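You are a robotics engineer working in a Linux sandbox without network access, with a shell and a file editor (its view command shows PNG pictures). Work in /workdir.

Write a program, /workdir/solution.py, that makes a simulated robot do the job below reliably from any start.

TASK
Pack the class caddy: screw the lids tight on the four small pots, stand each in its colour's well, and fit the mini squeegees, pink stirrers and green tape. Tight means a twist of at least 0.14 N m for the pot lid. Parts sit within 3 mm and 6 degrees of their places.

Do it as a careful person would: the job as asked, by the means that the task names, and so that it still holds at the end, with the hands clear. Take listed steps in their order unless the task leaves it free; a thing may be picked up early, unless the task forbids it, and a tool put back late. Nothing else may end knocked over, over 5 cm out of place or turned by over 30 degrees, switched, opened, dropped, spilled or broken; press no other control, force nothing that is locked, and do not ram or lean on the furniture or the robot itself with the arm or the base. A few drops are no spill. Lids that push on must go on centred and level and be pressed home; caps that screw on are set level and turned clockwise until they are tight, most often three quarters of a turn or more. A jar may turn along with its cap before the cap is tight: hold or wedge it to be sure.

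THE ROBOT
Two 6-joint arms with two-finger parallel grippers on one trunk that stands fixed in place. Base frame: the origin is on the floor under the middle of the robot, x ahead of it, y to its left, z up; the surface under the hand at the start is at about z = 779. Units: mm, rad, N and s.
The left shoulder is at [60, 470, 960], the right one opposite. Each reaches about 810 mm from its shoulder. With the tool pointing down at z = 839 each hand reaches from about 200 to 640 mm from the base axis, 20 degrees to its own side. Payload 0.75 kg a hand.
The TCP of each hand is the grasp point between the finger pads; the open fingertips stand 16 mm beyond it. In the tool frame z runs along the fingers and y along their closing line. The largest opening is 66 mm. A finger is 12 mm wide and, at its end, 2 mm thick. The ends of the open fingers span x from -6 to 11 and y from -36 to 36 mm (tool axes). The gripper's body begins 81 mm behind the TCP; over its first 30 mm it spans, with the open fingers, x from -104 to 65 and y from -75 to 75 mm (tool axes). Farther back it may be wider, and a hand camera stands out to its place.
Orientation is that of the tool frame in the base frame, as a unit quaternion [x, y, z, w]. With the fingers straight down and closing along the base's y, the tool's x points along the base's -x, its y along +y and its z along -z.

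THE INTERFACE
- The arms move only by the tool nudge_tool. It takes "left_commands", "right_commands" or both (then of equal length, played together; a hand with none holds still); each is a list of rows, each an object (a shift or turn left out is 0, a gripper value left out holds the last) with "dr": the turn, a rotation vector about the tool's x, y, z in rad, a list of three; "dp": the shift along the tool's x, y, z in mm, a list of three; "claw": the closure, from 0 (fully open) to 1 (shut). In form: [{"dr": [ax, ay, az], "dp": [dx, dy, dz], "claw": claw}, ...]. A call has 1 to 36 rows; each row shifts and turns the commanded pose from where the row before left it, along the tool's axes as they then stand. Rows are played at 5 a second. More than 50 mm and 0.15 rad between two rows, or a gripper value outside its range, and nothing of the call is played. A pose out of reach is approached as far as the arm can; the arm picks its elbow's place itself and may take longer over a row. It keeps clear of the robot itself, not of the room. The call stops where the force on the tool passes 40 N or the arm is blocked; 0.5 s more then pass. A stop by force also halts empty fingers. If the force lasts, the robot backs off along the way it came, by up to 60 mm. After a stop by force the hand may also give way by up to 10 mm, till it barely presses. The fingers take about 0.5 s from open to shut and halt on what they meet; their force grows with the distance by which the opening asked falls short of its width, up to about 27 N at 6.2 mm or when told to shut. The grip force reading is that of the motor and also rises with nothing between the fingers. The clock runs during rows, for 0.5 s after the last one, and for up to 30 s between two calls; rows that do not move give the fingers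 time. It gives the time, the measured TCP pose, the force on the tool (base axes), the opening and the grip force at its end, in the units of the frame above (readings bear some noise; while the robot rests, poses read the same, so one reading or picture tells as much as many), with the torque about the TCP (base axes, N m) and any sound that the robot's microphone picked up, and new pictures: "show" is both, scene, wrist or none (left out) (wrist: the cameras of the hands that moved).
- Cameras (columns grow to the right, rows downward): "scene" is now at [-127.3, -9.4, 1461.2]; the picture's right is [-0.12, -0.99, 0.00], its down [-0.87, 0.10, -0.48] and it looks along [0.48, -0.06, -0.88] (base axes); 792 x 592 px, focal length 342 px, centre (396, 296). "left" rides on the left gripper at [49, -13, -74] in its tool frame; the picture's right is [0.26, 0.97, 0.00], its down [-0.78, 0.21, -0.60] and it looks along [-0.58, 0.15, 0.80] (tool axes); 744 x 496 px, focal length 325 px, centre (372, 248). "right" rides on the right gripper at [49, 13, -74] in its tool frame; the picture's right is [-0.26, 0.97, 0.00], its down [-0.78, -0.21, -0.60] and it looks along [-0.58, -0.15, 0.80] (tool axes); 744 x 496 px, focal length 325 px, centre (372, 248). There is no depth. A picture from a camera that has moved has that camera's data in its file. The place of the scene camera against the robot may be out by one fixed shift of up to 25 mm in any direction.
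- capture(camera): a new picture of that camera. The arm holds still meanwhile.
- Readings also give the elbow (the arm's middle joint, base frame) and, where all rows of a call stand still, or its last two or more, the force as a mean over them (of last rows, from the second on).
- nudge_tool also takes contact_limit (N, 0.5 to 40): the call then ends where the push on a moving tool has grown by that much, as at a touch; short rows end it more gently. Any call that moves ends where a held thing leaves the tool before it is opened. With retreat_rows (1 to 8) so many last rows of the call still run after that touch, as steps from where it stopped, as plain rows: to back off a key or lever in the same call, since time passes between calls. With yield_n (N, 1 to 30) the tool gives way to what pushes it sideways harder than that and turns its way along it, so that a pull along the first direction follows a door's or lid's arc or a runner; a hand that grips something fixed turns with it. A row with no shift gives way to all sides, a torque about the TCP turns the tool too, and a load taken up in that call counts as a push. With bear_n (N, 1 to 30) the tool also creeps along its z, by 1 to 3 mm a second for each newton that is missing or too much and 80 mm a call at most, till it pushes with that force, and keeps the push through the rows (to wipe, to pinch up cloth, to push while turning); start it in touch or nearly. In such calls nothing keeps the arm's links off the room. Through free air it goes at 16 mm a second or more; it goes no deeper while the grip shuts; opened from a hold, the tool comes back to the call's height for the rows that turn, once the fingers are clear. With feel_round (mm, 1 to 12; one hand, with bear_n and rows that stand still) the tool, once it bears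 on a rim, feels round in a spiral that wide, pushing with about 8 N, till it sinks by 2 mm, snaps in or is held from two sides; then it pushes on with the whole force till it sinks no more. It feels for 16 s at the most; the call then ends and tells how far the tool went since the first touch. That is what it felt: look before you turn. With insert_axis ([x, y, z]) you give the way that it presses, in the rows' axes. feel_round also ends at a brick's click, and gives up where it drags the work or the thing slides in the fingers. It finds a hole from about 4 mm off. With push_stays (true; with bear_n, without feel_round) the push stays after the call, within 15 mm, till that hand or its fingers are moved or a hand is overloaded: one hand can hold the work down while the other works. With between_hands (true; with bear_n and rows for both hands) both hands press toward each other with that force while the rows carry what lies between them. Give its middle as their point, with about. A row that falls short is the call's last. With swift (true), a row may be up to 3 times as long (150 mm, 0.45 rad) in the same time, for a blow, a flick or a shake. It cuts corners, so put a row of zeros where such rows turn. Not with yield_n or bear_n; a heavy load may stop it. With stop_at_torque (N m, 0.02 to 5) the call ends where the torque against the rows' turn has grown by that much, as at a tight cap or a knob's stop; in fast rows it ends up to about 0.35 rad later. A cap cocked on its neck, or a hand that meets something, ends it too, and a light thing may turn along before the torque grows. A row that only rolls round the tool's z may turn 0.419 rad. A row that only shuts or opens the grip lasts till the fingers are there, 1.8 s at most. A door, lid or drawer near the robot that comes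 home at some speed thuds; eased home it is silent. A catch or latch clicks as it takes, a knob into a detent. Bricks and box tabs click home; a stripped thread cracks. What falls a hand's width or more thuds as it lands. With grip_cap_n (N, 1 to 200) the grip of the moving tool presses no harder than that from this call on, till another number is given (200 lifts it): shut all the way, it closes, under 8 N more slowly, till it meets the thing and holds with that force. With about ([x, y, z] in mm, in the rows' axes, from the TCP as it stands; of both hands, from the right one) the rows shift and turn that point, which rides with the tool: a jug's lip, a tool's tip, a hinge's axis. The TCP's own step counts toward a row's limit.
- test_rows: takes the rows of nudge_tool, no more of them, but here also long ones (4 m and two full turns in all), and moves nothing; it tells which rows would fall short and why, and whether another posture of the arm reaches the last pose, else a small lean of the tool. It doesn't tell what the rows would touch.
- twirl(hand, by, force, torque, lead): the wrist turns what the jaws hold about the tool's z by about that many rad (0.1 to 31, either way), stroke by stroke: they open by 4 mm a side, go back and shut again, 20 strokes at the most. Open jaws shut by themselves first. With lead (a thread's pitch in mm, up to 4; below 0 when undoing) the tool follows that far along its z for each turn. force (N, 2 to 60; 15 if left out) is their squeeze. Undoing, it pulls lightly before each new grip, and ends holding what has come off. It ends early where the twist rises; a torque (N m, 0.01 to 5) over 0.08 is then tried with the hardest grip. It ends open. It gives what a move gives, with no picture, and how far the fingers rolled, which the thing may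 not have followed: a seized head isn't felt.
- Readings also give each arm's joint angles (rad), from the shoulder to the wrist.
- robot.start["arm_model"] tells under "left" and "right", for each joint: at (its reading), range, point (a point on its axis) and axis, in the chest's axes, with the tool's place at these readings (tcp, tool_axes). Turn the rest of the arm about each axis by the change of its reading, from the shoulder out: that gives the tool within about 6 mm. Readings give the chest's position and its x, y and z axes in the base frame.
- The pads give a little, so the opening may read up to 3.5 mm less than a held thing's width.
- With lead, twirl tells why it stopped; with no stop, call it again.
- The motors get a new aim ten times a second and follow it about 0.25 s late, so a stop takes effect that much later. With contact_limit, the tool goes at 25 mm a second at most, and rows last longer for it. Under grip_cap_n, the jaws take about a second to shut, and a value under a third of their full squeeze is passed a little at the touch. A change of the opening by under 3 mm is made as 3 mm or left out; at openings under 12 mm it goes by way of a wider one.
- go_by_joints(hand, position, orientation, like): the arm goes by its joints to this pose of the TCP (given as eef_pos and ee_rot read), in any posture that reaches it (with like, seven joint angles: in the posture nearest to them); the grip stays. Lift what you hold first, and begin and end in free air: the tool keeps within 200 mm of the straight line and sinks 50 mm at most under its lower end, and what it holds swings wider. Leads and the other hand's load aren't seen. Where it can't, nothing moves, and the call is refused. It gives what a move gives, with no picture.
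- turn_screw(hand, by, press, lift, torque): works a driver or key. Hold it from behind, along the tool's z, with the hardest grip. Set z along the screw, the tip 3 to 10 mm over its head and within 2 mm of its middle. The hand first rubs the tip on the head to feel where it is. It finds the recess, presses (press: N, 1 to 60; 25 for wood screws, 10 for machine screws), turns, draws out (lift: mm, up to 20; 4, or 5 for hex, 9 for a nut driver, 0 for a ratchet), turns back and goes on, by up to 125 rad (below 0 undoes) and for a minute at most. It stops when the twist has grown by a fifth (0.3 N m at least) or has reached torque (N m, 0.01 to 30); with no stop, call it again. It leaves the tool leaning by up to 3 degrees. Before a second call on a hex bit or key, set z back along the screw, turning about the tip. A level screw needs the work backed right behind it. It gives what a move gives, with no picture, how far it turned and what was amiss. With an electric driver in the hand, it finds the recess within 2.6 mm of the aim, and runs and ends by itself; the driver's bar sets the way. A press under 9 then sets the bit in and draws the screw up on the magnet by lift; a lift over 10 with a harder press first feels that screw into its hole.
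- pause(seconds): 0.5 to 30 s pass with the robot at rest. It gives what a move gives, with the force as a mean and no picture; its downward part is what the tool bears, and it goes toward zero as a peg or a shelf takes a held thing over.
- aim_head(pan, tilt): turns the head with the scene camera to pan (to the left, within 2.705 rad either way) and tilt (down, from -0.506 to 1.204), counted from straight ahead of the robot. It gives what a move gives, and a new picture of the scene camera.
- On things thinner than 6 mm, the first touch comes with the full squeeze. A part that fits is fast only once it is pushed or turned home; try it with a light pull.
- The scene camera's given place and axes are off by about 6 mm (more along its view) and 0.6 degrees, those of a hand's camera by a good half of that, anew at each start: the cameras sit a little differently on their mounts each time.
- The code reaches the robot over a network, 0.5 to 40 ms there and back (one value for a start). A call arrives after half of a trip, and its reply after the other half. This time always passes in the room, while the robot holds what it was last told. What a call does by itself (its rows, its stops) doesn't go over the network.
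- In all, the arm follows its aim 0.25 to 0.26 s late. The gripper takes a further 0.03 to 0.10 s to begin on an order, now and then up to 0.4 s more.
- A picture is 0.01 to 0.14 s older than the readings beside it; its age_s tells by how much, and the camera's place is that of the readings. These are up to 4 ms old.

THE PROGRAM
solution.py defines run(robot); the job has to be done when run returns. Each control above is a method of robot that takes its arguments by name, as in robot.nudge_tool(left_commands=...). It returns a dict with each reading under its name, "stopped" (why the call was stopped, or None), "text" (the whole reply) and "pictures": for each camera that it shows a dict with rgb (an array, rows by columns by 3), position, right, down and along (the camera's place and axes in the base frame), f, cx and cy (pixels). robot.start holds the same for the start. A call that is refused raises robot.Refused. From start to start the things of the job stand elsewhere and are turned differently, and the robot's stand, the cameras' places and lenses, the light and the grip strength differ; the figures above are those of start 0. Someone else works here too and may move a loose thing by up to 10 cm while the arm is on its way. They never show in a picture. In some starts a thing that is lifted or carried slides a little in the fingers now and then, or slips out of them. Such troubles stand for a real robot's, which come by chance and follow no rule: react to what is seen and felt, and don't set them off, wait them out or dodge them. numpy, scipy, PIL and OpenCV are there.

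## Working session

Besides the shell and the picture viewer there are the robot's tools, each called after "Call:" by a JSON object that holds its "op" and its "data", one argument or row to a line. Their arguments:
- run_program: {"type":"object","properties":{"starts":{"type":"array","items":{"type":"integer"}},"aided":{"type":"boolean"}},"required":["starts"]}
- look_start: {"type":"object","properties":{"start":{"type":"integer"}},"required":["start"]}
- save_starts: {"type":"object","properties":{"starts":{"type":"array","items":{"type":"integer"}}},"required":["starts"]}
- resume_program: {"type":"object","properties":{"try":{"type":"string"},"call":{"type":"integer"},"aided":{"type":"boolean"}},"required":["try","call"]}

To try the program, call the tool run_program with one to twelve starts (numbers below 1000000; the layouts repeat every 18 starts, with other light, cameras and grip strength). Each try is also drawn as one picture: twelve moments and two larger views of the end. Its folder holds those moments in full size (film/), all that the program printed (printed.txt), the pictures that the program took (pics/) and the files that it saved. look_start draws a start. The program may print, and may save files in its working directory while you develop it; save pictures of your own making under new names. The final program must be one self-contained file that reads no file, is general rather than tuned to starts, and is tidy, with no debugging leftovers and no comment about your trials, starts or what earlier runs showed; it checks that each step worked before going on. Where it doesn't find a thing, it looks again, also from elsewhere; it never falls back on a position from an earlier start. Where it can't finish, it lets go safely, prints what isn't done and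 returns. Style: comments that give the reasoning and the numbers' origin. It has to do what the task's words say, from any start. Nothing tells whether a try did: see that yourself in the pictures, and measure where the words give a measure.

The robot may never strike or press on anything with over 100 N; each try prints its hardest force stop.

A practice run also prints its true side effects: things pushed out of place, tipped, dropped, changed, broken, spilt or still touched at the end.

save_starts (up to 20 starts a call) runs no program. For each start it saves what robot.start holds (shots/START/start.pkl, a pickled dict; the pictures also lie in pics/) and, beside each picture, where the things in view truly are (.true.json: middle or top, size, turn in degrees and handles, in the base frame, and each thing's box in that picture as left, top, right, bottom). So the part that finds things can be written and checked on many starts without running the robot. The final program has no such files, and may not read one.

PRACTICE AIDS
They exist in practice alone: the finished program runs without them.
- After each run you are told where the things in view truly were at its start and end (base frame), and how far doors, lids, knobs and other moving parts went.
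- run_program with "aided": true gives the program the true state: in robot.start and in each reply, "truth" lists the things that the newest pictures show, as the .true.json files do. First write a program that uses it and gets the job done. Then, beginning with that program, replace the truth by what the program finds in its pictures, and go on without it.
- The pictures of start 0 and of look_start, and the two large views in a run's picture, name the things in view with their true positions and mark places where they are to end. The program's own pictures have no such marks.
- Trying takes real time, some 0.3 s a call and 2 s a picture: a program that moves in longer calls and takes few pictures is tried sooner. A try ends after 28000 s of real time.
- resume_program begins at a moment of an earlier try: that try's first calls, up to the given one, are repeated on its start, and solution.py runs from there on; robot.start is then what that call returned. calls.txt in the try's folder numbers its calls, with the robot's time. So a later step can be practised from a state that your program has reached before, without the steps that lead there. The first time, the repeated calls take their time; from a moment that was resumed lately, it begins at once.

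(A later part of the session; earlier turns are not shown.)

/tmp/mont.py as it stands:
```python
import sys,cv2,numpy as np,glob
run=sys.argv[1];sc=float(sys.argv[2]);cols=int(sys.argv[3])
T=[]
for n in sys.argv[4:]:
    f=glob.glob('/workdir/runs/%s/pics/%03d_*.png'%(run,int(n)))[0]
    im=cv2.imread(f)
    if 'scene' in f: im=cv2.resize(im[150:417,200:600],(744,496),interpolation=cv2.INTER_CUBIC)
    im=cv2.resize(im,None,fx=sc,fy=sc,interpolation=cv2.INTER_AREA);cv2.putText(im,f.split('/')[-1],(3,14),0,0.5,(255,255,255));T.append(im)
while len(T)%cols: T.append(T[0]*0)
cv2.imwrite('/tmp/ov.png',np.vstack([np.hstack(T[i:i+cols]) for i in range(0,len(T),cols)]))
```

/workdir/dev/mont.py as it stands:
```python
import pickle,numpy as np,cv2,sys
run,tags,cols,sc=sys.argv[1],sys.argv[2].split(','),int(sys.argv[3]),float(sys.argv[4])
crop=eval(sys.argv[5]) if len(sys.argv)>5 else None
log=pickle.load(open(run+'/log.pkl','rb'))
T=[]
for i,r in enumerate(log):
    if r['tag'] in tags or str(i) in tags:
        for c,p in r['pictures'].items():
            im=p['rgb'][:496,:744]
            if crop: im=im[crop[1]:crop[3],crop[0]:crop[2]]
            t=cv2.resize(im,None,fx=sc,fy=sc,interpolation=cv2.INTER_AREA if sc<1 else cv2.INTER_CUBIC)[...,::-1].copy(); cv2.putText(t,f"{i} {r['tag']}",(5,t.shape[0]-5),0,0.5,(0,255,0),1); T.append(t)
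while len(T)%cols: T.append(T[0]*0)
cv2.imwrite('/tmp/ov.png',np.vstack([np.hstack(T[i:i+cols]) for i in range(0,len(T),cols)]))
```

```bash
cd /workdir; python3 /tmp/mont.py 052_start307 0.9 2 668 671 683 693 726 729; cat dev/src/l_pack.py
```

```text
# ---------------------------------------------------------------------------------------------
# Fitting things into the caddy
# ---------------------------------------------------------------------------------------------

def lean_cost(shape, arm, grasp):
    """A round thing is so low that a hand which leans far brushes the table as it takes it. A thin part
    whose foot leans away from the camera is hidden by its own head, and one that leans too far the
    other way points out of the picture."""
    lean = lean_of(grasp)
    if shape.is_round:
        return 15.0 * (np.abs(lean) > 0.8)
    hidden, beyond = (-0.8 < lean) & (lean < -0.2), (shape.grip_height + 8) * np.sin(lean) > 43
    return 25.0 * hidden + 14.0 * (beyond | (lean <= -0.8))


def grips_at(pose, turns):
    return clear_of((pose @ turns)[:, None] @ inverse(GRASPS), CADDY_TOP)


class Puller:
    """The back row of a caddy that stands far off is hard or impossible to reach over the pots.
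    It is then first drawn nearer, by the wall between its middle wells."""

    PULL = 36.0  # leaves a margin to the 5 cm by which a thing may end out of place
    WALL = shift(*np.mean(list(WELLS.values()), 0))

    def __init__(self, world):
        self.world, self.done = world, False

    def with_caddy(self, pose):
        world = copy.copy(self.world)
        world.caddy = pose
        return world

    def back_row_cost(self, caddy):
        """The cost of filling the back row, were the caddy to stand there."""
        world, costs = self.world, []
        caddy = caddy @ shift(y=5)  # it may yet be nudged away by this much
        boxes = FURNITURE + self.with_caddy(caddy).holders()
        boxes += [box for pot in world.pots for box in SHUT_POT.boxes(caddy @ pot.seats[0])]
        for thing in world.squeegees[0], world.stirrers[0], world.tape:
            shape = thing.shape
            for seat in thing.seats:
                costs.append(best_grip(world, grips_at(caddy @ seat, shape.alike), shape.width + RELEASE, boxes,
                                       partial(lean_cost, shape, grasp=GRASPS))[0])
                boxes += shape.boxes(caddy @ seat)
        say('  seats',np.array(costs))
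        return sum(costs)

    def run(self):
        world = self.world
        pulls = shift(y=-np.arange(0, self.PULL + 1, 4))
        room = self.with_caddy(None).room(Thing("caddy", CADDY), world.caddy @ pulls)
        pull = pulls[np.flatnonzero(room > min(room[0] - 1, 8))[-1]]
        self.done = self.back_row_cost(world.caddy) < self.back_row_cost(world.caddy @ pull) + RELAY_COST
        if self.done:
            return
        cost, arm, tool = best_grip(world, grips_at(world.caddy @ self.WALL, spins(2)), 30, world.obstacles())
        if cost == np.inf:
            raise Setback("no grip gets at the caddy")
        tool = inverse(world.caddy) @ shift(z=-TIP_GAP - 10) @ tool  # the tips go 10 mm into the wells
        arm.grip(30)
        world.travel(arm, arm.solve(shift(z=LIFT) @ world.caddy @ tool @ shift(z=-LOOK_BACK / 2)))
        if not sight_caddy(hand_view(arm), world, self.WALL):
            raise Setback("the caddy is not where it was seen")
        arm.slide(shift(z=20) @ world.caddy @ tool)
        arm.settle(world.caddy @ tool, 2.5)
        arm.grip(0)
        if 9 < arm.width < 26:  # the wall is 13 mm thick at its thinnest
            self.done = True  # whatever comes of it, a second pull could take it too far
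            hold = inverse(world.caddy) @ arm.pose
            arm.settle(world.caddy @ pull @ hold, 3)
            arm.relax()
            world.set_caddy(arm.pose @ inverse(hold))
        arm.grip(30)
        arm.slide(shift(z=LIFT) @ arm.pose)
        if not self.done:
            raise Setback("the fingers missed the caddy")


def check_seat(world, view, thing, from_above=False):
    """The slots let a thin part lean by up to 8 degrees, more than the task's 6. A stirrer can
    also turn by as much, which shows only from above."""
    thing.packed, seat = False, world.caddy @ thing.seat
    turned = yaw_of(inverse(seat) @ sight(world, view, thing))
    miss = step_between(seat, thing.pose)
    if thing.shape.is_round:  # once it is in, it has under 1 mm of play, and the wide view from above reads it poorly
        thing.packed = length(miss[:3]) < (6 if from_above else 3)
    else:
        angle = max(length(miss[3:]), abs(turned) if from_above and thing.shape is STIRRER else 0)
        thing.packed = abs(miss[Z]) < 3 and angle < 0.08  # this leaves room for the reading's error
    say('  seat',thing.name,np.r_[miss[:5],turned],thing.packed)


class Fitting:
    """Takes a thing to its seat: by eye as far as that goes, and then by feel.
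    Heights are those of the thing's foot over the mouth of its hole, or the top of its peg."""

    # A hole has about 0.75 mm of play, and the arm lands as far astray by chance, so it may take a
    # few pecks. They spread along y, the camera's line of sight, where the picture tells least.
    PECKS = (0, 0, -1.2, 1.2, 0, -2.2, 2.2, -1.2, 1.2, 0)

    def __init__(self, hands, things, seat):
        self.hands, self.world, self.seat = hands, hands.world, seat
        self.thing = next((thing for thing in things if thing.seat is seat), None)
        self.in_place = self.thing is not None
        pose = self.take_in_place() if self.in_place else self.fetch([thing for thing in things if thing.seat is None])
        self.depth = PEG_HEIGHT if self.thing is self.world.tape else HOLE_DEPTH
        self.foot = shift(z=-self.thing.shape.grip_height)
        self.mouth = inverse(self.world.caddy) @ pose @ self.foot @ shift(z=self.depth)
        # The hand looks from a height at which the hole shows: a thing that hangs straight hides it from low down.
        self.vantage = [0.0, 0.0, np.interp(abs(lean_of(self.thing.grasp)), (0.1, 0.4), (26, 14))]

    def fetch(self, things):
        """Take hold of one of these. Gives its pose in the seat, turned as the arm likes it."""
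        # The tape slides down its peg by itself, so the fingers need no room right at the bottom.
        rise = shift(z=PEG_HEIGHT / 3 * (self.world.tape in things))
        goal = self.world.caddy @ self.seat @ rise, CADDY_TOP, partial(lean_cost, things[0].shape)
        self.thing = self.hands.easiest(things, *goal)
        leg = self.hands.bring(self.thing, *goal)
        self.arm = leg.arm
        return leg.pose @ inverse(rise)

    def take_in_place(self):
        """What is in its seat but askew is set right there. Pulled out, it could jam and lift the caddy."""
        world, thing = self.world, self.thing

        def cost_askew(arm):  # the grip has to suit the thing upright; as it stands, bare reach will do
            reaches = reached(arm.solve(comings_and_goings(askew @ tools))).all(0)
            return np.where(reaches, np.minimum(awkwardness(arm, askew @ tools), 20), np.inf)

        self.hands.hold_nothing_but(None)
        for _ in range(3):
            seat = world.caddy @ self.seat
            tools, askew = grips_at(seat, thing.shape.alike), thing.pose @ inverse(seat)
            cost, self.arm, tool = best_grip(world, tools, opening_for(thing), world.obstacles(but=[thing]), cost_askew)
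            if cost < np.inf and self.hands.seize(self.arm, thing, askew @ tool):
                poses = world.caddy @ self.seat @ thing.shape.alike
                return poses[np.argmin(np.abs(yaw_of(inverse(poses) @ self.arm.pose @ thing.grasp)))]
        raise Setback(f"no grip gets at the {thing.name}")

    def tool_at(self, x, y, height):
        return self.world.caddy @ self.mouth @ shift(x, y, height) @ inverse(self.thing.grasp @ self.foot)

    def foot_place(self):
        return origin(inverse(self.world.caddy @ self.mouth) @ self.arm.pose @ self.thing.grasp @ self.foot)

    def best_vantage(self, view, tried):
        """Where else the hand can stand for its camera to see the caddy past the fingers and the pots."""
        world, arm = self.world, self.arm
        places = np.array(list(itertools.product(range(-40, 41, 20), range(-60, 61, 15), (14, 26, 40))))
        ways = self.tool_at(*np.moveaxis(np.linspace(places, [0, 0, 9], 5), -1, 0))
        free = gaps(ways, world.balls(arm), world.obstacles()).min((0, -1)) > 3
        free &= reached(arm.solve(ways[0])) & (length(places[:, None] - tried).min(1) > 18)
        scores = np.full(len(places), -np.inf)
        for i in np.flatnonzero(free):
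            there = copy.copy(view)
            there.camera = ways[0, i] @ arm.mount
            shows = there.without(world.standing()).shows(there.project(MARKS, world.caddy))
            scores[i] = min(shows @ nearness(self.seat), 30) - length(places[i]) / 10  # 30: two slots' worth
        return places[np.argmax(scores)] if free.any() else tried[0]

    def aim(self):
        tried = []
        for _ in range(3):
            self.world.travel(self.arm, self.arm.solve(self.tool_at(*self.vantage)))
            view = hand_view(self.arm)
            self.hands.sight_load(view, self.arm)
            if sight_caddy(view, self.world, self.seat):
                return
            tried.append(self.vantage)
            self.vantage = self.best_vantage(view, tried)
            say('  vantage',self.vantage)
        raise Setback("the caddy is not where it was seen")

    def goes_in(self, y):
        """One peck. On the rim, the 5 mm that the arm lacks make a push of some 8 N, which may swing
        the thing round in the fingers; hence each peck has a look of its own."""
        self.aim()
        self.arm.slide(self.tool_at(0, y, 5))
        self.arm.slide(self.tool_at(0, y, -5.5))
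        self.t.append(self.foot_place())
        return self.foot_place()[Z] < -3

    def goes_home(self, y):
        """The thing may give way in the fingers rather than go into the hole, so the picture decides."""
        grasp = self.thing.grasp
        # A finger may come to rest on a lid first. From half way in, a round thing slides home by itself.
        enough = -self.depth / 2 if self.thing.shape.is_round else -self.depth + 2.5
        for _ in range(2):
            self.arm.slide(self.tool_at(0, y, -self.depth - 2))
            self.hands.sight_load(hand_view(self.arm), self.arm, CADDY_TOP + 1.5)
            self.t+=['home', self.foot_place()]
            if self.foot_place()[Z] < enough:
                # With its foot hidden, only how far it has slid is seen better than before.
                self.thing.grasp = grasp @ shift(z=step_between(grasp, self.thing.grasp)[Z])
                return True
            if self.foot_place()[Z] > -3 or length(self.foot_place()[:2]) > 4:
                break
        return False

    def peck_home(self):
        """Gives the offset along y at which the thing went home."""
        for y in self.PECKS:
            if self.goes_in(y) and self.goes_home(y / 2):
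                return y / 2
            self.arm.slide(shift(z=8 - self.foot_place()[Z]) @ self.arm.pose)
        say(' ',*self.t,'lean %.2f'%lean_of(self.thing.grasp))
        self.hands.set_aside(self.arm)  # for a fresh grip
        raise Setback(f"the {self.thing.name} would not go into its place")

    def run(self):
        arm, thing, y = self.arm, self.thing, 0.0
        self.t=[]
        if self.in_place and self.foot_place()[Z] < -self.depth / 2:
            for height in 4, -2:  # it only has to come off the bottom, so that its foot can get to the middle
                arm.slide(self.tool_at(0, y, height - self.depth))
                self.t+=['inside' if height>0 else 'home',self.foot_place()]
        else:
            y = self.peck_home()
        say(' ',*self.t,'lean %.2f'%lean_of(thing.grasp))
        if not thing.shape.is_round:  # it stays as upright as it is let go
            arm.settle(self.tool_at(0, y, -self.depth - 0.5), (1.2, 1, 4))
        say('  release',self.foot_place())
        thing.seat = self.seat
        self.hands.let_go(arm)
        thing.pose = self.world.caddy @ self.seat
        view = hand_view(arm)
        sight_caddy(view, self.world, self.seat)  # it may have been nudged
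        check_seat(self.world, view, thing)
        if not thing.packed:
            raise Setback(f"the {thing.name} does not sit right")
```

View /tmp/ov.png

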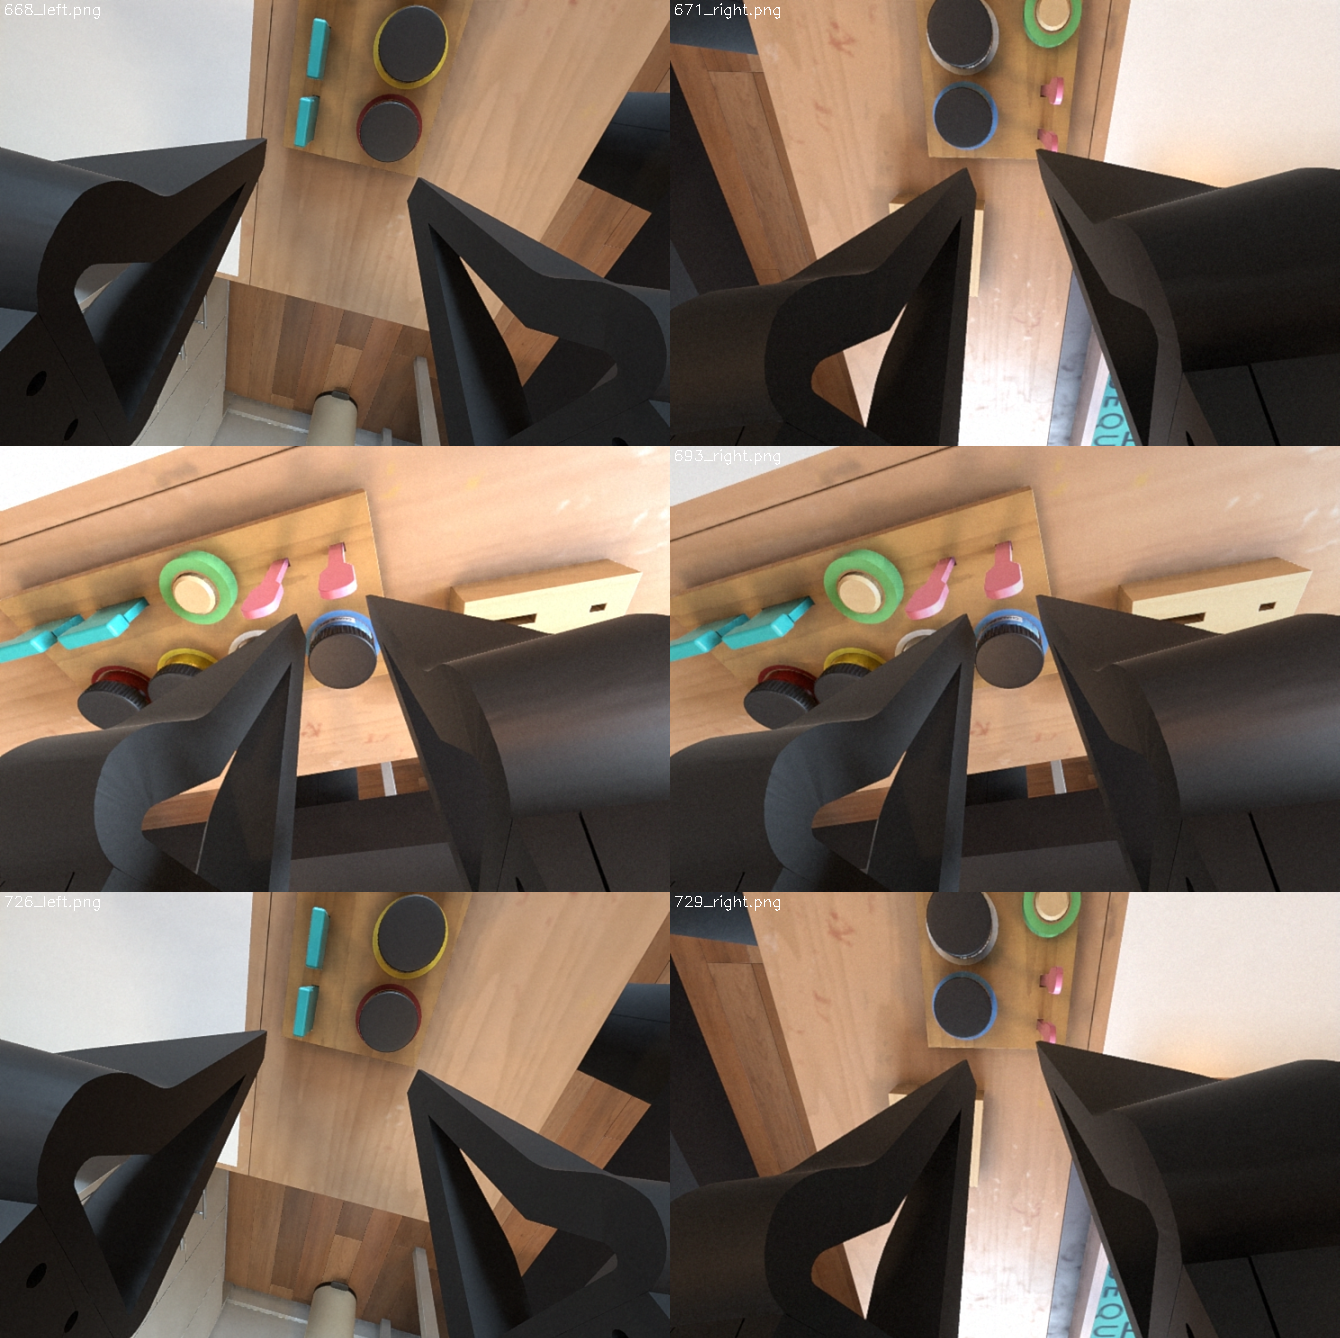

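```bash
cd /workdir; cat dev/src/a_head.py dev/src/g_world.py
```

```text
"""Pack the class caddy with two arms.

Lengths are in mm and angles in rad. A pose is a 4 x 4 matrix; arrays of poses broadcast.
"""
import copy
import itertools
from collections import Counter
from contextlib import suppress
from functools import partial

import cv2
import numpy as np
from scipy.optimize import least_squares
from scipy.spatial import Delaunay
from scipy.spatial.transform import Rotation


class Setback(Exception):
    """A step did not work out; looking again and trying anew may help."""


# ---------------------------------------------------------------------------------------------
# Poses
# ---------------------------------------------------------------------------------------------

X, Y, Z = 0, 1, 2


def shift(x=0.0, y=0.0, z=0.0):
    xyz = np.stack(np.broadcast_arrays(x, y, z), -1)
    pose = np.tile(np.eye(4), xyz.shape[:-1] + (1, 1))
    pose[..., :3, 3] = xyz
    return pose


def turn(axis, angle):
    i, j = (axis + 1) % 3, (axis + 2) % 3
    pose = np.tile(np.eye(4), np.shape(angle) + (1, 1))
    pose[..., i, i] = pose[..., j, j] = np.cos(angle)
    pose[..., j, i], pose[..., i, j] = np.sin(angle), -np.sin(angle)
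    return pose


def frame(position, axes):
    pose = np.eye(4)
    pose[:3, :3], pose[:3, 3] = axes, position
    return pose


def step_pose(step):
    """The pose for a step of six numbers: a shift and a rotation vector."""
    return frame(step[:3], cv2.Rodrigues(np.array(step[3:], float))[0])


def step_between(start, end):
    """The step, in the axes of start, that leads from one pose to the other."""
    pose = inverse(start) @ end
    return np.concatenate([pose[..., :3, 3], Rotation.from_matrix(pose[..., :3, :3]).as_rotvec()], -1)


def inverse(pose):
    return np.linalg.inv(pose)


def origin(pose):
    return pose[..., :3, 3]


def carry(pose, points):
    """Points (n x 3) given in the frame of the pose(s), seen from the outer frame."""
    return points @ np.swapaxes(pose[..., :3, :3], -1, -2) + pose[..., None, :3, 3]


def yaw_of(pose):
    return np.arctan2(pose[..., Y, X], pose[..., X, X])


def tilt_of(pose):
    return np.arccos(np.clip(pose[..., Z, Z], -1, 1))


def length(vectors):
    return np.linalg.norm(vectors, axis=-1)


def unit(vectors):
    return vectors / np.maximum(length(vectors), 1e-9)[..., None]


def apart(a, b):
    """Distance between two poses along the table."""
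    return length(origin(a)[..., :2] - origin(b)[..., :2])


def grid(xs, ys, pitch):
    """Shifts that cover a rectangle."""
    x, y = np.meshgrid(np.arange(xs[0], xs[1] + 0.01, pitch), np.arange(ys[0], ys[1] + 0.01, pitch))
    return shift(x.ravel(), y.ravel())


def combine(outer, inner):
    """Every pose of one array after every pose of another."""
    return (outer[:, None] @ inner).reshape(-1, 4, 4)


def spins(count):
    return turn(Z, np.arange(count) * 2 * np.pi / count)


DOWN = turn(Y, np.pi)  # the tool with its fingers straight down


# ---------------------------------------------------------------------------------------------
# What stands where, and ways through it
# ---------------------------------------------------------------------------------------------

# The hand behind the fingers, in the tool frame (the task's figures, split up as the pictures
# show it): the fingers' rail, the cameras on either side of it, the motor and the wrist.
HAND_BOXES = [((-30, -75, -111), (42, 75, -81)), ((-104, -23, -138), (-30, 23, -94)),
              ((36, -35, -115), (66, 35, -74)), ((-35, -35, -215), (35, 35, -111))]
FINGERTIP = 16.0
FURNITURE = [Box(np.eye(4), (-500, -1500, 0), (1500, 1500, TABLE)),
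             Box(np.eye(4), (-500, -1500, 0), (165, 1500, 836))]  # the robot's own platform
# The robot bars its hands from here, going by where it believes them to be (found with test_rows).
BARRED = Box(np.eye(4), (-500, -1500, 0), (180, 1500, 836))
HEADROOM = Box(np.eye(4), (0, -1500, 0), (1500, 1500, TABLE + 115))  # stirrers stand 90 mm high
PARKED = np.array([0.2, -0.15, 1.7, 0.0, 1.6, 0.0])  # high and aside, out of the head camera's sight
PASSING_GAP = 18.0  # a fast arm strays by about a centimetre


def balls_filling(low, high, radius, margin):
    """Balls (x, y, z, radius) on a grid that fill a box."""
    low, high = np.asarray(low, float), np.asarray(high, float)
    radius = min(radius, np.min(high - low) / 2)
    axes = [np.linspace(a + radius, b - radius, int((b - a - 2 * radius) / (1.6 * radius) + 1.9))
            for a, b in zip(low, high)]
    return np.array([[*centre, radius + margin] for centre in itertools.product(*axes)])


BODY_BALLS = np.vstack([balls_filling(low, high, 35, 6) for low, high in HAND_BOXES])


def hand_balls(width):
    """The hand as balls. The fingers are wedges; their margin grows toward the wrist."""
    balls = [BODY_BALLS]
    for back, side in itertools.product((1.5, 6, 12, 20, 30, 42, 56, 72), (-1, 1)):
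        half = 1 + 0.16 * back
        count = 4 if back < 25 else 3
        balls.append([[x, side * (width / 2 + half), FINGERTIP - back, half + 0.07 * back]
                      for x in np.linspace(-6 - 0.1 * back + half, 10.5 + 0.29 * back - half, count)])
        if 25 < back < 60:  # the edge of the inner face flares out farther than the rest
            balls.append([[-0.25 * back, side * (width / 2 + 4), FINGERTIP - back, 7]])
    return np.vstack(balls)


def shape_balls(shape):
    balls = np.vstack([balls_filling(part.min(0), part.max(0), 8, 1) for part in shape.parts])
    if shape.is_round:  # draw the corners in
        out = length(balls[:, :2])
        balls[:, :2] *= np.minimum((shape.width / 2 + 1 - balls[:, 3]) / np.maximum(out, 1), 1)[:, None]
    return balls


def gaps(poses, balls, boxes):
    """The least gap between the balls and each box (last axis), at each pose of the balls' frame."""
    centres = carry(poses, balls[:, :3])
    return np.stack([np.min(box.distance(centres) - balls[:, 3], -1) for box in boxes], -1)


class Thing:
    def __init__(self, kind, shape, colour=None):
        self.kind, self.shape, self.colour = kind, shape, colour
        self.name = f"{colour} {kind}" if colour else kind
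        self.tones = [colour or kind] * len(shape.parts)
        self.pose = None  # None: not found
        self.last_pose = None  # where it was lost
        self.tumbled = False  # it has fallen, and may have come to rest anywhere and anyhow
        self.grasp = None  # while it is held, its pose in the tool frame
        self.tight = False  # of a pot: its lid is on and tight
        self.seats = []  # where it may go, as poses in the caddy's frame
        self.first_slot = self.slot = None  # while it stands in the drying block, its pose in the block's frame
        self.seat = None  # once it is in the caddy, its pose in the caddy's frame
        self.packed = False  # it has been seen to sit right there
        self.false_leads = []  # poses at which it was seen from afar, but not from close by

    def lose(self, pose):
        self.tumbled |= self.grasp is not None or self.seat is not None or len(self.false_leads) > 1
        self.last_pose, self.pose, self.grasp, self.seat, self.packed = pose, None, None, None, False

    def reshape(self, shape):
        if shape is not self.shape:  # a pot gains or loses its lid
            self.pose = None if self.pose is None else self.pose @ shift(z=shape.grip_height - self.shape.grip_height)
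            self.shape, self.tones = shape, [self.colour, "lid" if shape is SHUT_POT else self.colour]

    def clearest(self):
        """What to look for: of a shut pot in or over its well only the lid, as the well has the pot's colour."""
        return Thing("lid", LID) if self.shape is SHUT_POT and (self.seat is not None or self.grasp is not None) else self

    def floor(self):
        """The level below which it is hidden in its holder."""
        if self.seat is not None and self.kind != "tape":
            return CADDY_TOP + 1.5
        return 0.0 if self.slot is None else TABLE + BLOCK_SIZE[Z] + 1.5


class World:
    def __init__(self, arms):
        self.arms = arms
        self.caddy = self.block = None
        self.area = None  # the part of the table that is known to be good for putting things down
        self.pots = [Thing("pot", OPEN_POT, colour) for colour in COLOURS]
        self.lids = [Thing("lid", LID) for _ in COLOURS]
        self.squeegees = [Thing("squeegee", SQUEEGEE) for _ in SLOTS["squeegee"]]
        self.stirrers = [Thing("stirrer", STIRRER) for _ in SLOTS["stirrer"]]
        self.tape = Thing("tape", TAPE)
        self.tape.seats = [shift(*PEG, TAPE.grip_height)]
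        for pot in self.pots:
            pot.seats = [shift(*WELLS[pot.colour], SHUT_POT.grip_height - HOLE_DEPTH)]
        for parts in self.squeegees, self.stirrers:
            kind, height = parts[0].kind, parts[0].shape.grip_height
            seats = [shift(*slot, height - HOLE_DEPTH) for slot in SLOTS[kind]]
            for part, slot in zip(parts, BLOCK_SLOTS[kind]):
                part.seats = seats
                part.first_slot = part.slot = shift(*slot, height - BLOCK_DEPTH)

    @property
    def things(self):
        return itertools.chain(self.pots, self.lids, self.squeegees, self.stirrers, [self.tape])

    def lost_lids(self):
        return [lid for lid in self.lids if lid.pose is None and lid.last_pose is not None]

    def put_lid_on(self, pot, lid):
        self.lids.remove(lid)
        pot.reshape(SHUT_POT)

    def take_lid_off(self, pot):
        lid = Thing("lid", LID)
        self.lids.append(lid)
        pot.reshape(OPEN_POT)
        return lid

    def standing(self, but=()):
        """The things that are known to be on the table or in a holder."""
        return [thing for thing in self.things if thing.pose is not None and thing.grasp is None and thing not in but]

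    def set_caddy(self, pose):
        self.caddy = flat(pose, CADDY_TOP)
        for thing in self.things:
            if thing.seat is not None:
                thing.pose = self.caddy @ thing.seat

    def set_block(self, pose):
        self.block = pose
        for thing in self.things:
            if thing.slot is not None:
                thing.pose = pose @ thing.slot

    def holders(self):
        boxes = [Box(pose, size * [-0.5, -0.5, -1], size * [0.5, 0.5, 0])
                 for pose, size in ((self.caddy, CADDY_SIZE), (self.block, BLOCK_SIZE)) if pose is not None]
        return boxes + ([] if self.caddy is None else PEG_SHAPE.boxes(self.caddy @ shift(*PEG, PEG_SHAPE.grip_height)))

    def obstacles(self, but=()):
        return FURNITURE + self.holders() + [box for thing in self.standing(but) for box in thing.shape.boxes(thing.pose)]

    def room(self, thing, poses):
        """The gap between a thing at these poses and all else on the table."""
        boxes = self.obstacles(but=[thing])[len(FURNITURE):]
        return gaps(poses, shape_balls(thing.shape), boxes).min(-1)

    def on_top(self, spots):
        """Shifts along the table, each raised to the top of the holder that stands there."""
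        probes = origin(spots) + [0, 0, TABLE + 1]
        return shift(z=np.max([(box.top - TABLE) * (box.distance(probes) < 0) for box in self.holders()], 0)) @ spots

    def in_holder(self, thing, pose):
        return gaps(pose, shape_balls(thing.shape), self.holders()).min() < -3

    def survey_area(self):
        """There is surely table between the things. Its front edge runs square to the robot."""
        points = np.vstack([carry(thing.pose, circle(22, 0)) for thing in self.standing()] + [carry(self.caddy, MARKS)])
        low, high = points.min(0), points.max(0)
        self.area = Delaunay(np.vstack([points[:, :2], [[low[X] + 10, low[Y] + 10], [low[X] + 10, high[Y] - 10]]]))

    def over_table(self, points):
        """Whether all these points (last but one axis) lie over that area."""
        return np.all(self.area.find_simplex(points[..., :2]) >= 0, -1)

    def other(self, arm):
        return self.arms[arm is self.arms[0]]

    @staticmethod
    def balls(arm):
        """The hand, with what it holds."""
        if arm.load is None:
            return hand_balls(arm.width)
        load = shape_balls(arm.load.shape)
        return np.vstack([hand_balls(arm.width), np.c_[carry(arm.load.grasp, load[:, :3]), load[:, 3]]])

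    @staticmethod
    def arm_boxes(arm, q):
        tool, finger = arm.tool(q), arm.width / 2
        return ([Box(tool, low, high) for low, high in HAND_BOXES]
                + [Box(tool, (-14, -finger - 26, -81), (34, finger + 26, -25)),
                   Box(tool, (-10, -finger - 15, -25), (22, finger + 15, FINGERTIP)),
                   Box(arm.elbow(q), (-40, -40, -40), (40, 40, FOREARM + 40), rounded=True)])

    @staticmethod
    def ways(arm, goal):
        """Ways to some joint angles, the plainest first: straight, over the top, or drawn back toward
        the shoulder. Going straight in joint space keeps the arm within its ranges."""
        ends = arm.tool(np.array([arm.q, goal]))
        heights, homeward = origin(ends)[:, Z], unit(arm.shoulder[:2] - origin(ends)[:, :2])
        # The lowest comes first, so that a thing that slips out falls least.
        rises = [heights.max() + rise - heights for rise in (0, 15, 30, 50, 75, 105, 140, 180)]
        detours = [shift(z=rise) @ ends for rise in rises]
        for rise in np.zeros(2), rises[0], rises[3]:
            drawn = shift(*130 * homeward.T, rise) @ ends
            detours += [drawn[1:], drawn[:1], drawn]
        between = (arm.solve(detour, pull_in=True) for detour in detours)
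        return [np.array([arm.q, goal])] + [np.array([arm.q, *each, goal]) for each in between if reached(each).all()]

    def free_way(self, arm, goal, boxes):
        """The first way that passes all the boxes well, else the one that does best; None if none does."""
        best, best_lack, balls = None, np.inf, self.balls(arm)
        for way in self.ways(arm, goal):
            path = np.vstack([np.linspace(a, b, int(np.abs(b - a).max() / 0.025) + 2) for a, b in zip(way, way[1:])])
            poses = arm.tool(path)
            gap = np.c_[gaps(poses, balls, boxes), gaps(arm.believed(path), hand_balls(arm.width), [BARRED])]
            run = np.r_[0, np.cumsum(length(np.diff(origin(poses), axis=0)))][:, None]
            # Near its ends the way may be as close to something as the ends themselves are.
            needed = np.minimum(np.minimum(gap[0] + 0.3 * run, gap[-1] + 0.3 * (run[-1] - run)) - 2, PASSING_GAP)
            lack = np.max(needed - gap)
            if lack < best_lack and np.all(gap > np.minimum(needed, 4)):
                best, best_lack = way, lack
            if best_lack <= 0:
                break
        return best

    def travel(self, arm, goal, extra=()):
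        """Take an arm to these joint angles, past everything."""
        if not reached(goal):
            raise Setback(f"the {arm.side} arm does not reach there")
        other = self.other(arm)
        boxes = self.obstacles() + self.arm_boxes(other, other.q) + list(extra)
        if other.load is not None:
            boxes += other.load.shape.boxes(other.pose @ other.load.grasp)
        way = self.free_way(arm, goal, boxes)
        if way is None:
            raise Setback(f"the {arm.side} arm has no free way")
        # The arm trails its aim and would cut the corners, so each leg is a move of its own.
        for before, q in zip(way, way[1:]):
            if np.abs(q - before).max() > 0.001:
                arm.follow([q], pace=0.7 if arm.load else 1.0)

    def viewpoints(self, arm, point, scatter, distances, count=1500):
        """Postures, well above everything, from which a point shows over the fingers."""
        random = np.random.default_rng(0)
        draw = lambda low, high: random.uniform(low, high, count)
        target = point + scatter * np.stack([draw(-0.4, 0.4), draw(-1, 1), np.zeros(count)], 1)
        heading = np.arctan2(*(target - arm.shoulder)[:, [Y, X]].T) + draw(-1.2, 1.2)
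        tool = turn(Z, heading) @ turn(Y, -draw(-0.3, 0.9)) @ DOWN @ turn(Z, draw(-2.8, 2.8))
        sight = unit(np.array([0, -0.4, 1])) * draw(*distances)[:, None]  # the picture's upper middle
        tool[:, :3, 3] = target - carry(tool @ arm.mount, sight[:, None])[:, 0]
        q, other = arm.solve(tool), self.other(arm)
        clear = gaps(tool, hand_balls(OPEN), [HEADROOM] + self.arm_boxes(other, other.q)).min(-1) > 10
        return q[clear & np.all(q > JOINT_MIN + SPARE, 1) & (np.abs(q[:, SWIVEL]) < 1.4) & (q[:, WRIST] > 0.4)]

    def look_down_on(self, poses, arms, distances):
        """The steepest view that one of these hands can get, with all these poses in the band
        of its picture that lies above the fingers and what they hold."""
        points, ways = origin(np.array(poses)), []
        for arm in arms:
            q = self.viewpoints(arm, points.mean(0), 40, distances, 3000)
            seen = carry(inverse(arm.camera(q)), points)
            rows = seen[..., Y] / seen[..., Z]  # in focal lengths below the picture's middle
            astray = np.maximum(np.abs(rows + 0.52) - (0.19 if arm.load is None else 0.03), 0).max(1)
            ways += zip(apart(arm.camera(q), shift(*points.mean(0))) + 1000 * astray, itertools.repeat(arm), q)
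        if not ways:
            raise Setback("no hand can look there")
        _, arm, q = min(ways, key=lambda way: way[0])
        self.park(self.other(arm))
        self.travel(arm, q, [HEADROOM])
        view = hand_view(arm)
        if arm.load is not None:
            view.hide(arm.load.shape.points, arm.pose @ arm.load.grasp)
        return view

    def park(self, arm):
        if not is_parked(arm):
            self.travel(arm, parked(arm))


def parked(arm):
    return PARKED * [-np.sign(arm.shoulder[Y]), 1, 1, 1, 1, 1]


def is_parked(arm):
    return np.abs(arm.q - parked(arm)).max() < 0.1


def flat(pose, z):
    """A pose laid level at a given height."""
    return shift(*origin(pose)[:2], z) @ turn(Z, yaw_of(pose))
```

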